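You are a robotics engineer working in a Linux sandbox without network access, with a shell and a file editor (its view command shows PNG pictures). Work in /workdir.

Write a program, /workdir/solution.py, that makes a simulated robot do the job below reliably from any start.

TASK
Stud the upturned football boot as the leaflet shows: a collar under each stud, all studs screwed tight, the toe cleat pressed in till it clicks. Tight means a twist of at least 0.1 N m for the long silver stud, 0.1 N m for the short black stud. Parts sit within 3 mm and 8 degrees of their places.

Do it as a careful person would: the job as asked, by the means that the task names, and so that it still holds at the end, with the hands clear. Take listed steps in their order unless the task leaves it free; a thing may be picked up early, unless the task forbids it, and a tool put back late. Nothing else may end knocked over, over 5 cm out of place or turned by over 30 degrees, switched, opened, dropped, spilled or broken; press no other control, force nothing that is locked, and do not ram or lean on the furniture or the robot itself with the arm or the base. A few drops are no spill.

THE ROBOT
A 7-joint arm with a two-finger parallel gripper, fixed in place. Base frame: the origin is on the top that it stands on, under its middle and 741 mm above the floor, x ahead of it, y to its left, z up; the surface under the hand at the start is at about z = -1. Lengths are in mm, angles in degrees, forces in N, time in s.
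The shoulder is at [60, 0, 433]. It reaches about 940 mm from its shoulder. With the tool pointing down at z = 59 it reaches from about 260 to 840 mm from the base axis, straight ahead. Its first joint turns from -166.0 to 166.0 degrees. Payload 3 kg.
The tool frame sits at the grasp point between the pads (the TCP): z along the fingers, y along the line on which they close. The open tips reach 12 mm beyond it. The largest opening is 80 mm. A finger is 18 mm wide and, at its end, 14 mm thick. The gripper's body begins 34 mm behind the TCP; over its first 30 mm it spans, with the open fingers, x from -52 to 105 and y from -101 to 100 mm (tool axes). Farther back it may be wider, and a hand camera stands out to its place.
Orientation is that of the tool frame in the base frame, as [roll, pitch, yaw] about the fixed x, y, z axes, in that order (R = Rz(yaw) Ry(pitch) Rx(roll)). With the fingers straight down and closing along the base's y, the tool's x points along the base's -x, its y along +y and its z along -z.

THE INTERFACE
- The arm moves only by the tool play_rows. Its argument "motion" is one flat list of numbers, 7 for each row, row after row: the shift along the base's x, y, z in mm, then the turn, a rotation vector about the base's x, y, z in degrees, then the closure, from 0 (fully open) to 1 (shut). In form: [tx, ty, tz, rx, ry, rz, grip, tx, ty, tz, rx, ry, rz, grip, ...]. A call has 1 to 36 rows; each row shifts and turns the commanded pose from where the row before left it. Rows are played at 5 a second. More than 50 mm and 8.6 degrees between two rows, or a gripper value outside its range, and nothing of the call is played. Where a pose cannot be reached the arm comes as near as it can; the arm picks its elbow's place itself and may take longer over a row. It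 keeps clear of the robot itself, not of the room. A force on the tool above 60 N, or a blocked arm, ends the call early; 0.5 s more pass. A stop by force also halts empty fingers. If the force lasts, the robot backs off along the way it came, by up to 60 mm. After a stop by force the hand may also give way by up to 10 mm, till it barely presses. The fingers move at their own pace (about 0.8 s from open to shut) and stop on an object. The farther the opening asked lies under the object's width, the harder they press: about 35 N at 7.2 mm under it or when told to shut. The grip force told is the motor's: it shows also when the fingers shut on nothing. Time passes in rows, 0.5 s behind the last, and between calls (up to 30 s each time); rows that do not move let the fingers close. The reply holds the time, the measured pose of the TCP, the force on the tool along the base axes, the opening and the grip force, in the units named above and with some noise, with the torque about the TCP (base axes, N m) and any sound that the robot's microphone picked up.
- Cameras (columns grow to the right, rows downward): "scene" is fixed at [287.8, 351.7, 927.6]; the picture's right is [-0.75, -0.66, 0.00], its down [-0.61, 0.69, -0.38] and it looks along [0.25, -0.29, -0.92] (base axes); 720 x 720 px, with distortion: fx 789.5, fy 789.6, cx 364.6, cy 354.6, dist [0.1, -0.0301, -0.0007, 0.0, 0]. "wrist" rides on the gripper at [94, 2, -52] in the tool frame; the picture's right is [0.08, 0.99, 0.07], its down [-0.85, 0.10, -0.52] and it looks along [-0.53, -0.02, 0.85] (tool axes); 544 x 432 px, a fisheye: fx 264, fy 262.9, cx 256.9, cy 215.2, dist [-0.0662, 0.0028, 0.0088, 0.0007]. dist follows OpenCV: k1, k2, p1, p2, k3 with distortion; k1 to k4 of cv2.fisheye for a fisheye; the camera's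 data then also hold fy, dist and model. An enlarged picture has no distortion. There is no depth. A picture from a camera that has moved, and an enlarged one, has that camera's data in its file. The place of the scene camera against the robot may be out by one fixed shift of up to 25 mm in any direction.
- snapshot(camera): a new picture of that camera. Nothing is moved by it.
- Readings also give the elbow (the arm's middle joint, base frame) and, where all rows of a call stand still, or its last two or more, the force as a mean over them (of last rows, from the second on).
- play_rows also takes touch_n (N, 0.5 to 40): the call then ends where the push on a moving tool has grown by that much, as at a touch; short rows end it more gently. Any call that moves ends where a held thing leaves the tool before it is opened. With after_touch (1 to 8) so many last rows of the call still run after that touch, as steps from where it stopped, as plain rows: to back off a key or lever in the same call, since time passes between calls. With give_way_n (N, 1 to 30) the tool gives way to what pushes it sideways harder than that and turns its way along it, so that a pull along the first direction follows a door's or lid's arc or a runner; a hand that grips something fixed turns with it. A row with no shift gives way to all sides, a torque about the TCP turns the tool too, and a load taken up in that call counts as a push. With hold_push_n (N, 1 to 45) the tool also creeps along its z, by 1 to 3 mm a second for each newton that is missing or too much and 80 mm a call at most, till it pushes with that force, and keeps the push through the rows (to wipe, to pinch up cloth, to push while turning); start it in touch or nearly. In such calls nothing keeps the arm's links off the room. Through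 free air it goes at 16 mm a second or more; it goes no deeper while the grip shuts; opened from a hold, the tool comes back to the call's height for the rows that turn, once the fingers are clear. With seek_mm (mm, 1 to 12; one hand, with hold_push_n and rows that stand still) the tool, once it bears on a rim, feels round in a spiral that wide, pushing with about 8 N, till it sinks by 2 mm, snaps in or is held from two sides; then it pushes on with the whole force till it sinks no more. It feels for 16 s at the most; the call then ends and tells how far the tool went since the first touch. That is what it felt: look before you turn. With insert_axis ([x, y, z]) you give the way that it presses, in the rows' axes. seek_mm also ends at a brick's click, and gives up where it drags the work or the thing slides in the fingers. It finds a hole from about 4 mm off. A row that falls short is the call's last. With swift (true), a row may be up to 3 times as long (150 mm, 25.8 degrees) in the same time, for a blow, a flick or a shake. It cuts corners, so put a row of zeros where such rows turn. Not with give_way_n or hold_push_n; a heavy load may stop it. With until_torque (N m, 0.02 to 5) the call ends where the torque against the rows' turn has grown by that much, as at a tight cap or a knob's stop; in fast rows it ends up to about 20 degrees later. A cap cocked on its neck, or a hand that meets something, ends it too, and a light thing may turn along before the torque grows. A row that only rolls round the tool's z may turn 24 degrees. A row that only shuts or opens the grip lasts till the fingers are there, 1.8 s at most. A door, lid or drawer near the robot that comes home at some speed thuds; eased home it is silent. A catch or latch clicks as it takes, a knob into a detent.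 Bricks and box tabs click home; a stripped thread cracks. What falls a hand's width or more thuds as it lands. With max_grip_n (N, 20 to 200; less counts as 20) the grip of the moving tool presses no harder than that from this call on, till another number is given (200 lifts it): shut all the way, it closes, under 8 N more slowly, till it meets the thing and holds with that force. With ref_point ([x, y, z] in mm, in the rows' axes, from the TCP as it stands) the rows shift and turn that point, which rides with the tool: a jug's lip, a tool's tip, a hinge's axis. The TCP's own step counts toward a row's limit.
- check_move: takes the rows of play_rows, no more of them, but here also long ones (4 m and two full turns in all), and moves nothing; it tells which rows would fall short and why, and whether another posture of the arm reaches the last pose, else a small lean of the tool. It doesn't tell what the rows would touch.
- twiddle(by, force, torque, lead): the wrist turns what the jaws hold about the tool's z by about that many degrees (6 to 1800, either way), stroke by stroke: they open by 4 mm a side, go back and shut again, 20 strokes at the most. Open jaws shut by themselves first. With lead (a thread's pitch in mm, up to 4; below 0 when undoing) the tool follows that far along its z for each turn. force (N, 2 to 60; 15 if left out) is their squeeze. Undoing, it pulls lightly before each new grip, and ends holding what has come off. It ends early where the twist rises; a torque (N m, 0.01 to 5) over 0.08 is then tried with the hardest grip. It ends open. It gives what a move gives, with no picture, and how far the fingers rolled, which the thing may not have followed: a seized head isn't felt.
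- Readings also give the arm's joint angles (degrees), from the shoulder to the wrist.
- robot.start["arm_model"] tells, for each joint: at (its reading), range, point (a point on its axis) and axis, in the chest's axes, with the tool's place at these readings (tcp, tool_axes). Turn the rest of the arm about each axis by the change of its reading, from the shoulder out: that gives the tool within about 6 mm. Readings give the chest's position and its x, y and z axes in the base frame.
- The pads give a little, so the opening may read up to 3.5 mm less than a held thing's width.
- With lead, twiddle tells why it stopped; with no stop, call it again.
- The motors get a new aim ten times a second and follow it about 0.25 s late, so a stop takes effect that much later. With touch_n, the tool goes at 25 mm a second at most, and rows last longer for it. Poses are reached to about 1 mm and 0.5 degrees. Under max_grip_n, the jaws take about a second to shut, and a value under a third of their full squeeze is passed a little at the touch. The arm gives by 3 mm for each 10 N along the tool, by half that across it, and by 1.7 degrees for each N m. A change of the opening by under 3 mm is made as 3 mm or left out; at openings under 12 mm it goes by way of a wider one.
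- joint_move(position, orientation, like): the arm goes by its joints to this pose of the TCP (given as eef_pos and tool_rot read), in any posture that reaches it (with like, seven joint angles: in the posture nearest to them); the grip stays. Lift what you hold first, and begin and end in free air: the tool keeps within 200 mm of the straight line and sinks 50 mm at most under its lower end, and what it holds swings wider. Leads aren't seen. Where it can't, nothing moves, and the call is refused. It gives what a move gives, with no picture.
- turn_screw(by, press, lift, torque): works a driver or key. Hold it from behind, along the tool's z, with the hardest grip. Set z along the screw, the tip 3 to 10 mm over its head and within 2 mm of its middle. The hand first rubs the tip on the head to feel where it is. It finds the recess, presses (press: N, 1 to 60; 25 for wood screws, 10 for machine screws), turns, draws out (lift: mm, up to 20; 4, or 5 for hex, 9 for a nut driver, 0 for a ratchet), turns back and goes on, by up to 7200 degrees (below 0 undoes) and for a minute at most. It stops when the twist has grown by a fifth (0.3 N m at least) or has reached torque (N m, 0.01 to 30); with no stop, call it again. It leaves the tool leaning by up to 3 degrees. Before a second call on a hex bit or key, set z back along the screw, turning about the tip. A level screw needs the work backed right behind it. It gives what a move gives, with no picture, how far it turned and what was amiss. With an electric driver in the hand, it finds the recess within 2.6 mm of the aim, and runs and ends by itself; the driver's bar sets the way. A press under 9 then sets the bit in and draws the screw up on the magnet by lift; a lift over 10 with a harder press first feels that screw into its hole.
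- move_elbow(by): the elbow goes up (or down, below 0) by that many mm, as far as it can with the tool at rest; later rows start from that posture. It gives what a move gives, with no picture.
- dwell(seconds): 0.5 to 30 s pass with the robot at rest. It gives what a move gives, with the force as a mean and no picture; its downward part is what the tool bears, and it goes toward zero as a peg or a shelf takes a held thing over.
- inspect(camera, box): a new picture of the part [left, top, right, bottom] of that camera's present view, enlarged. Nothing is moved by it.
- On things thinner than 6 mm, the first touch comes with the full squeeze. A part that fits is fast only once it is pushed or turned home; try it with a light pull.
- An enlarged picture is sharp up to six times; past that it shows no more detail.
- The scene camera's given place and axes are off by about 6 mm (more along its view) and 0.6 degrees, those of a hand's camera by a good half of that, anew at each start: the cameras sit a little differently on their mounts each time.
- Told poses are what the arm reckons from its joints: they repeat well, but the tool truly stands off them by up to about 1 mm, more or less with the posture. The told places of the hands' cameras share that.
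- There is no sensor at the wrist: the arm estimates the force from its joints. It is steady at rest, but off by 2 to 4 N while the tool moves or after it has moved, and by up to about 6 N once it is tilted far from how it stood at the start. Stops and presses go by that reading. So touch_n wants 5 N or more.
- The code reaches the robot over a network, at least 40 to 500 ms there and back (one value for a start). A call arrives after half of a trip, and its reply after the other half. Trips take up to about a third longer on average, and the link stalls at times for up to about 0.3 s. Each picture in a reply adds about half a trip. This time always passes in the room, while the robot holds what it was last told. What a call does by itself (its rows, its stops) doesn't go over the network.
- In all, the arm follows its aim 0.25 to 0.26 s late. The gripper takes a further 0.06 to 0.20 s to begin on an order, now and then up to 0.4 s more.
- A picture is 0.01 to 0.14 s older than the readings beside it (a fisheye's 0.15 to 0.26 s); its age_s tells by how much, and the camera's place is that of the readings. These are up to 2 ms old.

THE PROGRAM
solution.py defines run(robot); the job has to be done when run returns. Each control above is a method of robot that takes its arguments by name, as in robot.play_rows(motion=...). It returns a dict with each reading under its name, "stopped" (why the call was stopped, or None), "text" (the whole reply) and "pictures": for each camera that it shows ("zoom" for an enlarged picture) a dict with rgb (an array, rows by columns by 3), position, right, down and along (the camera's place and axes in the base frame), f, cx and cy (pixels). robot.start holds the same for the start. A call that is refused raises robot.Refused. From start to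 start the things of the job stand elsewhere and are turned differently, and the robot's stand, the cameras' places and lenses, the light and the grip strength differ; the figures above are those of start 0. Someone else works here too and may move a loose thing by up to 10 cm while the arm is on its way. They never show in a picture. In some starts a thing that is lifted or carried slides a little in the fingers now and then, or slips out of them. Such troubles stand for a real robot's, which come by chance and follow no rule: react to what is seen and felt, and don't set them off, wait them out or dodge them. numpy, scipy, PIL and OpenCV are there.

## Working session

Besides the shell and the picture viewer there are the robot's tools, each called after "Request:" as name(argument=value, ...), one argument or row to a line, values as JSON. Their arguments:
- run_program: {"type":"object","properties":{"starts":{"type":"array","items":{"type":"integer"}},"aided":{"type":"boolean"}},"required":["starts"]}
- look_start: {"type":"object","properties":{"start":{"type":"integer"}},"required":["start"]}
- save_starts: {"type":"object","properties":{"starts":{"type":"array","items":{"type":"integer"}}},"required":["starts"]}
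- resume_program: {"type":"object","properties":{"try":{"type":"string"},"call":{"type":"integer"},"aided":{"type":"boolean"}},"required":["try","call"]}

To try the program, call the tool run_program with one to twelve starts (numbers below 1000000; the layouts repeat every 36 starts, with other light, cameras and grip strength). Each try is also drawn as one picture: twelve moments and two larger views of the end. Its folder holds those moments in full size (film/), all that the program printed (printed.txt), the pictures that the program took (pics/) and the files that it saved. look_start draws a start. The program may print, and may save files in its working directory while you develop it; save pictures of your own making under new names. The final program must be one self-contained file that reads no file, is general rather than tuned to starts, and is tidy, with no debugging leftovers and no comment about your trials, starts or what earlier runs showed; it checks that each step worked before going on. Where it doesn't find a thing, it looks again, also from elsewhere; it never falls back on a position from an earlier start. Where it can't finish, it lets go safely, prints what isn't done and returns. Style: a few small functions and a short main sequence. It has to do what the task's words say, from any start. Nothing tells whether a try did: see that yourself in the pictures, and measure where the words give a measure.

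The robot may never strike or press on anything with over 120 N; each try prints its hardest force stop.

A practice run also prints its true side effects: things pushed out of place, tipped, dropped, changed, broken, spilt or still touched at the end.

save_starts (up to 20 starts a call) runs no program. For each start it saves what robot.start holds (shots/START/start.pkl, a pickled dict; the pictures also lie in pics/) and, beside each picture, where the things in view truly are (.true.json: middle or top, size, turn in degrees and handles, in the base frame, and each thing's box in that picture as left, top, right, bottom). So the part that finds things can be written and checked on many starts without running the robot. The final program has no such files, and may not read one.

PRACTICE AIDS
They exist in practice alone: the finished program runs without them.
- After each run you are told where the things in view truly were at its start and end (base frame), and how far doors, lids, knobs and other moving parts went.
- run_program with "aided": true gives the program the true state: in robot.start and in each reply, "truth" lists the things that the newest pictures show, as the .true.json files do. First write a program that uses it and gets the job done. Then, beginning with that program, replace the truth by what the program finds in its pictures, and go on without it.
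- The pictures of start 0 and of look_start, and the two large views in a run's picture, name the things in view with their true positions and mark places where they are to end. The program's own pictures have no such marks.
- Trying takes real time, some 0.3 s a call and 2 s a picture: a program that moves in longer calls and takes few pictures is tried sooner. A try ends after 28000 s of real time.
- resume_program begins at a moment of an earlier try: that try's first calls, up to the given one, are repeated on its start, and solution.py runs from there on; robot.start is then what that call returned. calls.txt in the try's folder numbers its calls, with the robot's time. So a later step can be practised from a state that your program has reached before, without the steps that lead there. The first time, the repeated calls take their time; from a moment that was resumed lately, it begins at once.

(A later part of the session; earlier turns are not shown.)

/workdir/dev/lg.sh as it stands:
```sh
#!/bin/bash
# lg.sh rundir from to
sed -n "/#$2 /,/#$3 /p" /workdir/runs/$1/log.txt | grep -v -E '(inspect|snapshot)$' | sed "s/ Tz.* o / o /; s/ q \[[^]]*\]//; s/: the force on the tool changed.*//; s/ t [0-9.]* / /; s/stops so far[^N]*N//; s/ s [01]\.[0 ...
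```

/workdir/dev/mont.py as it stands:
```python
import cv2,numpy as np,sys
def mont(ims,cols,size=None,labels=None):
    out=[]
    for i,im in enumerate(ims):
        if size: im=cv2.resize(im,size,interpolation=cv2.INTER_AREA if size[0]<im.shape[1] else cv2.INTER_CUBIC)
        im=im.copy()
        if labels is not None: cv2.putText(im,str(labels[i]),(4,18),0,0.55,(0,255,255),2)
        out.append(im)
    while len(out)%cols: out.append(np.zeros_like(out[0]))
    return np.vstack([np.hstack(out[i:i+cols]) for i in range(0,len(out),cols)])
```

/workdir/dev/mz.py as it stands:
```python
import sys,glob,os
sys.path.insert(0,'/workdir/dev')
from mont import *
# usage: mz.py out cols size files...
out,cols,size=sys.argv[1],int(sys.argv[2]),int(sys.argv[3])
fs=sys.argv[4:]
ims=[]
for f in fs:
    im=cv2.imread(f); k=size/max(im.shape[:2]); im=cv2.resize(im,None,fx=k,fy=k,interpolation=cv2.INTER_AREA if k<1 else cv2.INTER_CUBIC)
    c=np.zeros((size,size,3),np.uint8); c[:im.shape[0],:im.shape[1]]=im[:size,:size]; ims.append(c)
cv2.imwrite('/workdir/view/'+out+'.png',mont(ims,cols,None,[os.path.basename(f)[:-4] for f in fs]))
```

```bash
cd /workdir && dev/lg.sh 029_start5 470 500 230 | cut -c1-230; sed -n 646,662p runs/029_start5/log.txt | cut -c1-200; ls runs/029_start5/film runs/029_start5 | head -40
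```

```text
  #470 play13 {ref_point: [0.25498769589557924, -0.8047745950624972, -13.69854232393351]} [556.8,130.1,146.0] [-179.9,10.1,-93.8] F [-2.0,-0.8,4.8] o 16.00
  #471 play5  [556.8,130.1,146.0] [-179.9,10.1,-93.8] F [0.3,-1.8,-6.5] o 16.00
catch 2.00 0.00
  #472 play2 {max_grip_n: 20} [556.8,130.1,146.0] [-179.9,10.1,-93.7] F [-1.1,-1.4,-0.8] o 26.00
  #473 play5  [557.1,130.2,177.9] [-179.9,10.1,-93.7] F [-0.3,-0.4,-2.1] o 26.00
===== screw_in black stud [76, -29.30, 0] 0
  #474 play7  [556.9,128.6,177.3] [179.8,-0.2,-120.7] F [1.5,-1.6,-1.4] o 26.00
  #475 play5  [556.4,129.3,163.6] [179.8,-0.2,-120.5] F [-0.1,-1.8,-0.5] o 26.00
  #476 play5 {touch_n: 6} [556.8,129.5,147.7] [179.8,-0.2,-120.5] F [-1.0,-0.7,0.2] o 26.00
  #477 play5 {touch_n: 6} [556.5,129.2,143.5] [179.8,-0.2,-120.5] F [-0.6,-1.7,0.2] o 26.00
  #478 play2 {max_grip_n: 20} [556.9,129.3,143.6] [179.9,-0.1,-120.5] F [0.0,-1.4,-0.3] o 16.00
  #479 twid0 {by: 950, lead: 0.8, force: 30, torque: 0.2} [556.8,129.4,140.6] [-179.4,0.4,-171.3] F [0.0,-1.8,-1.3] o 25.30 fingers rolled: 950.0 strokes: 7
  #480 play5  [556.4,129.1,170.9] [-179.4,0.4,-171.3] F [0.0,-1.9,-0.1] o 25.30
  #481 play10  [556.6,129.2,170.7] [-179.6,0.1,-120.5] F [-0.2,-0.5,-1.4] o 25.30
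  #482 play5  [556.5,129.2,163.7] [-179.6,0.1,-120.7] F [0.3,-2.6,-0.3] o 25.30
  #483 play5 {touch_n: 6} [557.3,129.2,147.8] [180.0,0.2,-120.2] F [0.1,-1.0,-0.8] o 25.30
  #484 play5 {touch_n: 6} [557.0,129.1,143.9] [179.9,0.2,-120.2] F [0.7,-0.4,-1.1] o 25.30
  #485 play2 {max_grip_n: 20} [556.7,129.2,143.9] [179.9,0.2,-120.2] F [0.2,-0.5,-0.7] o 14.40
  #486 twid0 {by: 950, lead: 0.8, force: 30, torque: 0.2} [556.9,130.2,140.4] [179.8,-0.4,-156.5] F [-0.5,-0.6,0.1] o 24.20 fingers rolled: 811.0 strokes: 7 stopped: the twist at the wrist rose to the torque asked for
  #487 play5  [557.2,130.3,170.5] [179.8,-0.4,-156.5] F [-0.5,-0.1,-1.1] o 24.20
misplacement <black stud [555.81 129.84 128.16] yaw 114.5 tilt 0.0 sc 0.82> 0.76
===== fit_part cleat [112.20, -4, 0] 0
  #489 check_move every row is in reach
make_room [ 2.07 64.71 -0.  ] False
  #490 play11  [476.3,100.7,195.3] [-179.6,0.0,-104.2] F [0.2,-1.6,-1.2] o 30.40
  #491 play5  [476.2,100.0,164.9] [179.8,0.2,-103.8] F [-0.5,-1.1,-1.4] o 30.40
  #492 play12 {touch_n: 6} [476.0,100.3,124.3] [179.8,0.2,-103.8] F [-0.5,-0.2,-0.1] o 30.40
  #493 play5 {touch_n: 6} [476.4,100.3,120.4] [179.7,-0.1,-104.2] F [0.5,-1.4,-0.3] o 30.40
  #494 play15 {touch_n: 35} [478.5,142.1,121.1] [-179.8,0.0,-104.6] F [-4.9,-5.8,4.2] o 30.00
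  #495 play1  [478.7,135.8,119.8] [-179.8,0.1,-104.3] F [0.0,-2.0,-0.7] o 30.40
  #496 play16  [482.9,196.5,250.1] [-179.9,-0.1,-155.2] F [-1.6,-0.5,-0.8] o 30.40
  #497 play3  [482.9,196.4,250.1] [180.0,-0.1,-155.1] F [-1.8,-0.4,-0.9] o 30.40
relocate <boot [479.78 192.03 119.8 ] yaw -3.0 tilt 0.0 sc 0.57> [-2.56 -4.05  0.  ]
  #500 play13  [556.3,352.4,329.7] [-180.0,-23.6,-144.5] F [0.9,-1.1,0.4] o 30.40
make_room [ 5.45 12.86 -0.  ] False
  #518 play14  t 1706.10 [478.5,152.2,330.3] [179.8,0.0,-102.0] F [0.0,0.6,-0.3] Tz 0.16 o 30.40 q [8,-9,12,145,3,44,-60]
  #519 play9  t 1708.60 [478.8,151.8,164.4] [-180.0,0.0,-102.1] F [-0.7,-1.3,-1.2] Tz 0.14 o 30.40 q [9,16,10,147,-9,17,-52]
  #520 play12 {'touch_n': 6} t 1711.60 [479.0,152.1,124.2] [-180.0,-0.1,-102.1] F [-0.4,-0.4,0.0] Tz 0.15 o 30.40 q [11,23,6,145,-12,12,-49]
  #521 play5 {'touch_n': 6} t 1713.30 [478.9,151.7,120.1] [-180.0,0.0,-102.1] F [-0.1,-0.6,-0.2] Tz 0.11 o 30.40 q [12,24,6,145,-12,12,-49]
  #522 play9 {'touch_n': 35} t 1715.80 [479.5,172.8,120.1] [-180.0,-0.2,-103.0] F [-0.5,-13.6,2.5] Tz -0.24 o 30.40 q [14,25,6,143,-12,12,-46]
  #523 play1  t 1716.70 [478.9,170.8,120.0] [-180.0,0.0,-102.1] F [-0.1,-0.4,-1.0] Tz 0.11 o 30.40 q [14,25,6,144,-12,12,-46]
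  #524 play16  t 1720.50 [481.9,231.3,250.1] [-179.8,0.3,-151.1] F [0.1,-2.1,-0.5] Tz 0.28 o 30.40 q [14,7,14,141,-4,32,2]
  #525 play3  t 1721.80 [482.1,231.2,250.3] [-179.8,0.3,-151.1] F [0.2,-2.1,-0.4] Tz 0.27 o 30.40 q [14,7,14,141,-3,32,2]
  #526 snapshot
relocate <boot [481.38 222.14 119.8 ] yaw -1.4 tilt 0.0 s 1.0322 sc 0.66> [-0.09 -8.29  0.  ]
  #527 inspect
  #528 play13  t 1725.80 [548.6,381.8,330.4] [180.0,-21.0,-141.8] F [0.6,-0.7,0.4] Tz 0.13 o 30.40 q [24,32,18,87,-8,84,5]
  #529 play3  t 1727.10 [548.6,381.6,330.5] [179.9,-20.9,-141.8] F [0.4,-0.7,0.3] Tz 0.14 o 30.40 q [24,32,18,87,-8,84,5]
  #530 snapshot
board <board [484.54 195.27 119.8 ] yaw -4.6 tilt 0.0 s 1.0322 sc 0.52> [-0.21  7.19  0.  ]
  #531 check_move every row is in reach
runs/029_start5:
bench53.pkl
calls.txt
f0058_seen.pkl
f0058_seen.png
f0069_held.pkl
f0069_held.png
f0071_site.pkl
f0071_site.png
f0078_done.pkl
f0078_done.png
f0081_seen.pkl
f0081_seen.png
f0092_held.pkl
f0092_held.png
f0094_site.pkl
f0094_site.png
f0101_done.pkl
f0101_done.png
f0104_seen.pkl
f0104_seen.png
f0115_held.pkl
f0115_held.png
f0117_site.pkl
f0117_site.png
f0143_done.pkl
f0143_done.png
f0146_seen.pkl
f0146_seen.png
f0157_held.pkl
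f0157_held.png
f0159_site.pkl
f0159_site.png
f0184_done.pkl
f0184_done.png
f0187_seen.pkl
f0187_seen.png
f0198_held.pkl
f0198_held.png
f0200_site.pkl
```

```bash
cd /workdir && ls runs/029_start5/pics | tail -60 | head -50 | tr '\n' ' '; grep -c . runs/029_start5/calls.txt
```

```text
455_zoom.json 455_zoom.png 484_zoom.json 484_zoom.png 494_zoom.json 494_zoom.png 507_zoom.json 507_zoom.png 509_zoom.json 509_zoom.png 534_zoom.json 534_zoom.png 545_wrist.json 545_wrist.png 546_zoom.json 546_zoom.png 549_wrist.json 549_wrist.png 559_wrist.json 559_wrist.png 560_zoom.json 560_zoom.png 563_wrist.json 563_wrist.png 573_wrist.json 573_wrist.png 574_zoom.json 574_zoom.png 577_wrist.json 577_wrist.png 589_wrist.json 589_wrist.png 590_zoom.json 590_zoom.png 593_wrist.json 593_wrist.png 604_wrist.json 604_wrist.png 605_zoom.json 605_zoom.png 608_wrist.json 608_wrist.png 619_wrist.json 619_wrist.png 620_zoom.json 620_zoom.png 623_wrist.json 623_wrist.png 628_zoom.json 628_zoom.png 623
```

```bash
cd /workdir && python3 dev/mz.py a 2 700 runs/029_start5/pics/593_wrist.png runs/029_start5/pics/590_zoom.png
```

```text
(no output)
```

View /workdir/view/a.png

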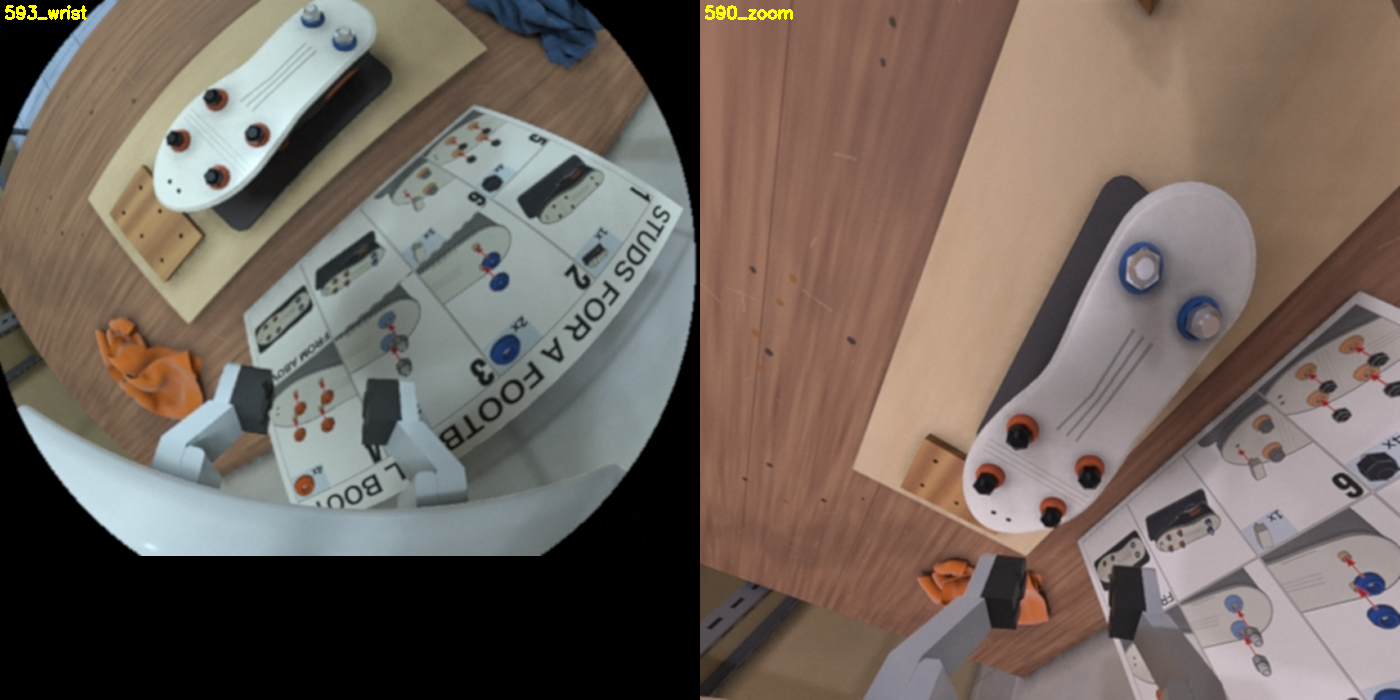

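```bash
cd /workdir && for d in runs/028_* runs/029_*; do echo "-- $d"; grep "make_room \[\|^relocate\|'touch_n': 35" $d/log.txt | awk '/make_room/{m=$0} /touch_n/{match($0,/F \[[^]]*\]/); f=substr($0,RSTART,RLENGTH); p=1} /^relocate/{if(p){match($0,/> \[.*/); print m, f, substr($0,RSTART+2)}; p=0; m=""}'; done
```

```text
-- runs/028_start11
-- runs/028_start12
make_room [ 0.55 25.42 -0.  ] False F [-0.5,15.2,0.8] [ 1.84 -7.12  0.  ]
make_room [ -0.94 -44.84  -0.  ] False F [-0.5,-11.0,3.9] [ 2.1   1.81 -0.  ]
make_room [ -2.34 -15.37  -0.  ] False F [0.2,-12.2,0.5] [ 2.62  3.99 -0.  ]
make_room [ -5.01 -16.92  -0.  ] False F [1.7,-12.3,0.5] [1.02 1.68 0.  ]
 F [-0.9,10.5,1.8] [ 4.06 -4.78  0.  ]
-- runs/028_start17
make_room [ -0.73 -28.13  -0.  ] False F [-0.4,-7.6,0.0] [1.21 0.63 0.  ]
make_room [ -1.11 -28.67   0.  ] False F [0.7,-7.4,0.9] [-0.81  1.23  0.  ]
make_room [-23.03  -1.    -0.  ] False F [-4.0,-1.4,5.7] [-3.44 -1.62  0.  ]
make_room [ 3.73 13.78 -0.  ] False F [3.2,7.9,1.6] [-0.06 -4.1   0.  ]
make_room [-16.32   4.62  -0.  ] False F [-5.3,1.4,4.0] [-1.41 -1.22  0.  ]
 F [1.4,6.5,5.6] [ 0.33 -3.56  0.  ]
 F [3.4,3.7,2.4] [ 0.3  -3.19  0.  ]
 F [10.3,1.6,3.5] [2.9  1.34 0.  ]
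-- runs/028_start20
make_room [ -0.56 -28.85   0.  ] False F [6.4,-1.0,3.3] [1.35 1.01 0.  ]
-- runs/028_start21
-- runs/028_start22
make_room [  0.05 -28.38   0.  ] False F [-1.2,10.7,1.1] [-0.18  3.21  0.  ]
make_room [-21.48  -3.37   0.  ] False F [9.6,0.4,-0.5] [-4.54 -2.12  0.  ]
make_room [-32.4  -13.08  -0.  ] True F [1.2,-11.3,1.9] [-1.59 -7.32  0.  ]
make_room [-32.84 -11.93  -0.  ] True F [9.8,1.6,5.3] [ 6.69  4.78 -0.  ]
 F [4.1,-11.8,3.1] [-1.63 -7.34  0.  ]
 F [-6.8,0.4,0.6] [ 5.75 -0.03  0.  ]
-- runs/028_start29
make_room [ -0.06 -28.33  -0.  ] False F [-0.7,-9.9,2.9] [2.63 2.7  0.  ]
-- runs/028_start3
make_room [  0.09 -28.14   0.  ] False F [-0.6,8.4,2.4] [0.55 2.51 0.  ]
-- runs/028_start31
make_room [ -0.08 -28.17   0.  ] False F [0.5,-10.1,-1.0] [1.77 3.02 0.  ]
make_room [ -1.16 -16.91  -0.  ] False F [1.1,-11.6,-1.7] [-0.31  3.89  0.  ]
-- runs/028_start33
-- runs/028_start7
make_room [  0.03 -27.92   0.  ] False F [10.8,-1.0,2.8] [2.21 2.8  0.  ]
make_room [-21.43 -17.25   0.  ] False F [8.6,-2.7,2.7] [0.33 1.5  0.  ]
make_room [-41.28  12.79   0.  ] False F [-14.0,-3.1,2.9] [-0.56 -3.2   0.  ]
make_room [-21.74 -10.12   0.  ] False F [2.9,-3.6,2.4] [0.37 0.21 0.  ]
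make_room [-41.27  14.65   0.  ] False F [-13.0,-4.3,4.3] [ 0.21 -1.85  0.  ]
make_room [ -2.58 -14.3    0.  ] False F [6.9,0.5,3.5] [0.54 1.39 0.  ]
make_room [-44.66 -10.78   0.  ] True F [-11.6,-1.4,8.0] [ 1.42 -6.44  0.  ]
make_room [-45.05  -9.05   0.  ] True F [-11.5,-4.0,5.5] [ 0.7  -6.11  0.  ]
make_room [ -0.89 -21.9    0.  ] False F [6.7,1.7,0.7] [1.82 1.33 0.  ]
-- runs/028_start9
make_room [  1.31 -25.71  -0.  ] False F [0.5,5.8,1.0] [-0.61 -2.03  0.  ]
-- runs/029_start1
make_room [  0.25 -27.26  -0.  ] False F [-1.7,10.3,0.4] [-1.03  1.83  0.  ]
-- runs/029_start12
make_room [ 0.53 24.33  0.  ] False F [0.3,11.8,0.7] [ 2.94 -4.83  0.  ]
make_room [-1.29 21.78 -0.  ] False F [-2.3,16.0,2.5] [ 1.19 -6.28  0.  ]
make_room [ -4.55 -34.58  -0.  ] False F [0.9,-17.2,5.0] [0.93 8.59 0.  ]
make_room [-3.36 16.04 -0.  ] False F [-2.2,15.6,3.3] [ 1.79 -6.61  0.  ]
-- runs/029_start17
make_room [ -0.43 -27.88   0.  ] False F [0.5,-7.3,0.2] [1.59 0.44 0.  ]
make_room [-34.72 -13.65  -0.  ] True F [0.2,6.6,2.0] [ 2.93 -4.32  0.  ]
make_room [ -4.81 -40.01   0.  ] False F [0.8,-9.1,1.3] [1.93 1.47 0.  ]
make_room [ -7.31 -14.68   0.  ] False F [1.1,-9.8,0.0] [-1.23  0.85  0.  ]
 F [1.6,2.0,-0.4] [ 1.85 -2.49  0.  ]
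-- runs/029_start2
-- runs/029_start21
make_room [ -0.52 -27.98  -0.  ] False F [3.1,-5.1,2.4] [1.38 0.54 0.  ]
-- runs/029_start3
make_room [  0.69 -27.9    0.  ] False F [-2.6,7.4,2.6] [0.73 1.78 0.  ]
-- runs/029_start4
make_room [  0.72 -27.88  -0.  ] False F [8.5,-1.4,2.2] [ 2.95  2.24 -0.  ]
make_room [ -1.98 -16.17   0.  ] False F [9.5,-1.3,0.3] [0.82 1.83 0.  ]
-- runs/029_start5
make_room [  2.22 -28.3    0.  ] False F [1.2,9.9,-2.3] [-0.38  3.45  0.  ]
make_room [ 2.07 64.71 -0.  ] False F [-4.9,-5.8,4.2] [-2.56 -4.05  0.  ]
make_room [ 5.27 38.5  -0.  ] False F [-2.5,-5.2,3.7] [-0.02 -4.62  0.  ]
make_room [ 5.45 12.86 -0.  ] False F [-0.5,-13.6,2.5] [-0.09 -8.29  0.  ]
make_room [20.59  7.48 -0.  ] False F [-0.6,-13.7,1.3] [ 0.21 -7.35  0.  ]
make_room [20.34  7.37 -0.  ] False F [0.4,-10.3,-0.4] [ 0.39 -4.81  0.  ]
make_room [20.01  4.39 -0.  ] False F [-11.0,-0.9,1.9] [-0.32  0.58  0.  ]
 F [0.4,8.1,0.1] [0.05 1.64 0.  ]
-- runs/029_start6
make_room [  0.25 -28.07   0.  ] False F [0.1,10.3,-1.0] [-0.57  2.39  0.  ]
-- runs/029_start7
make_room [  0.26 -27.74   0.  ] False F [9.3,-2.1,1.6] [2.36 1.74 0.  ]
-- runs/029_start8
-- runs/029_start9
make_room [  0.19 -27.43   0.  ] False F [1.6,2.5,1.8] [-0.48 -2.01 -0.  ]
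make_room [ 0.02 33.85  0.  ] False F [1.0,-7.8,5.3] [-1.38 -2.76 -0.  ]
```

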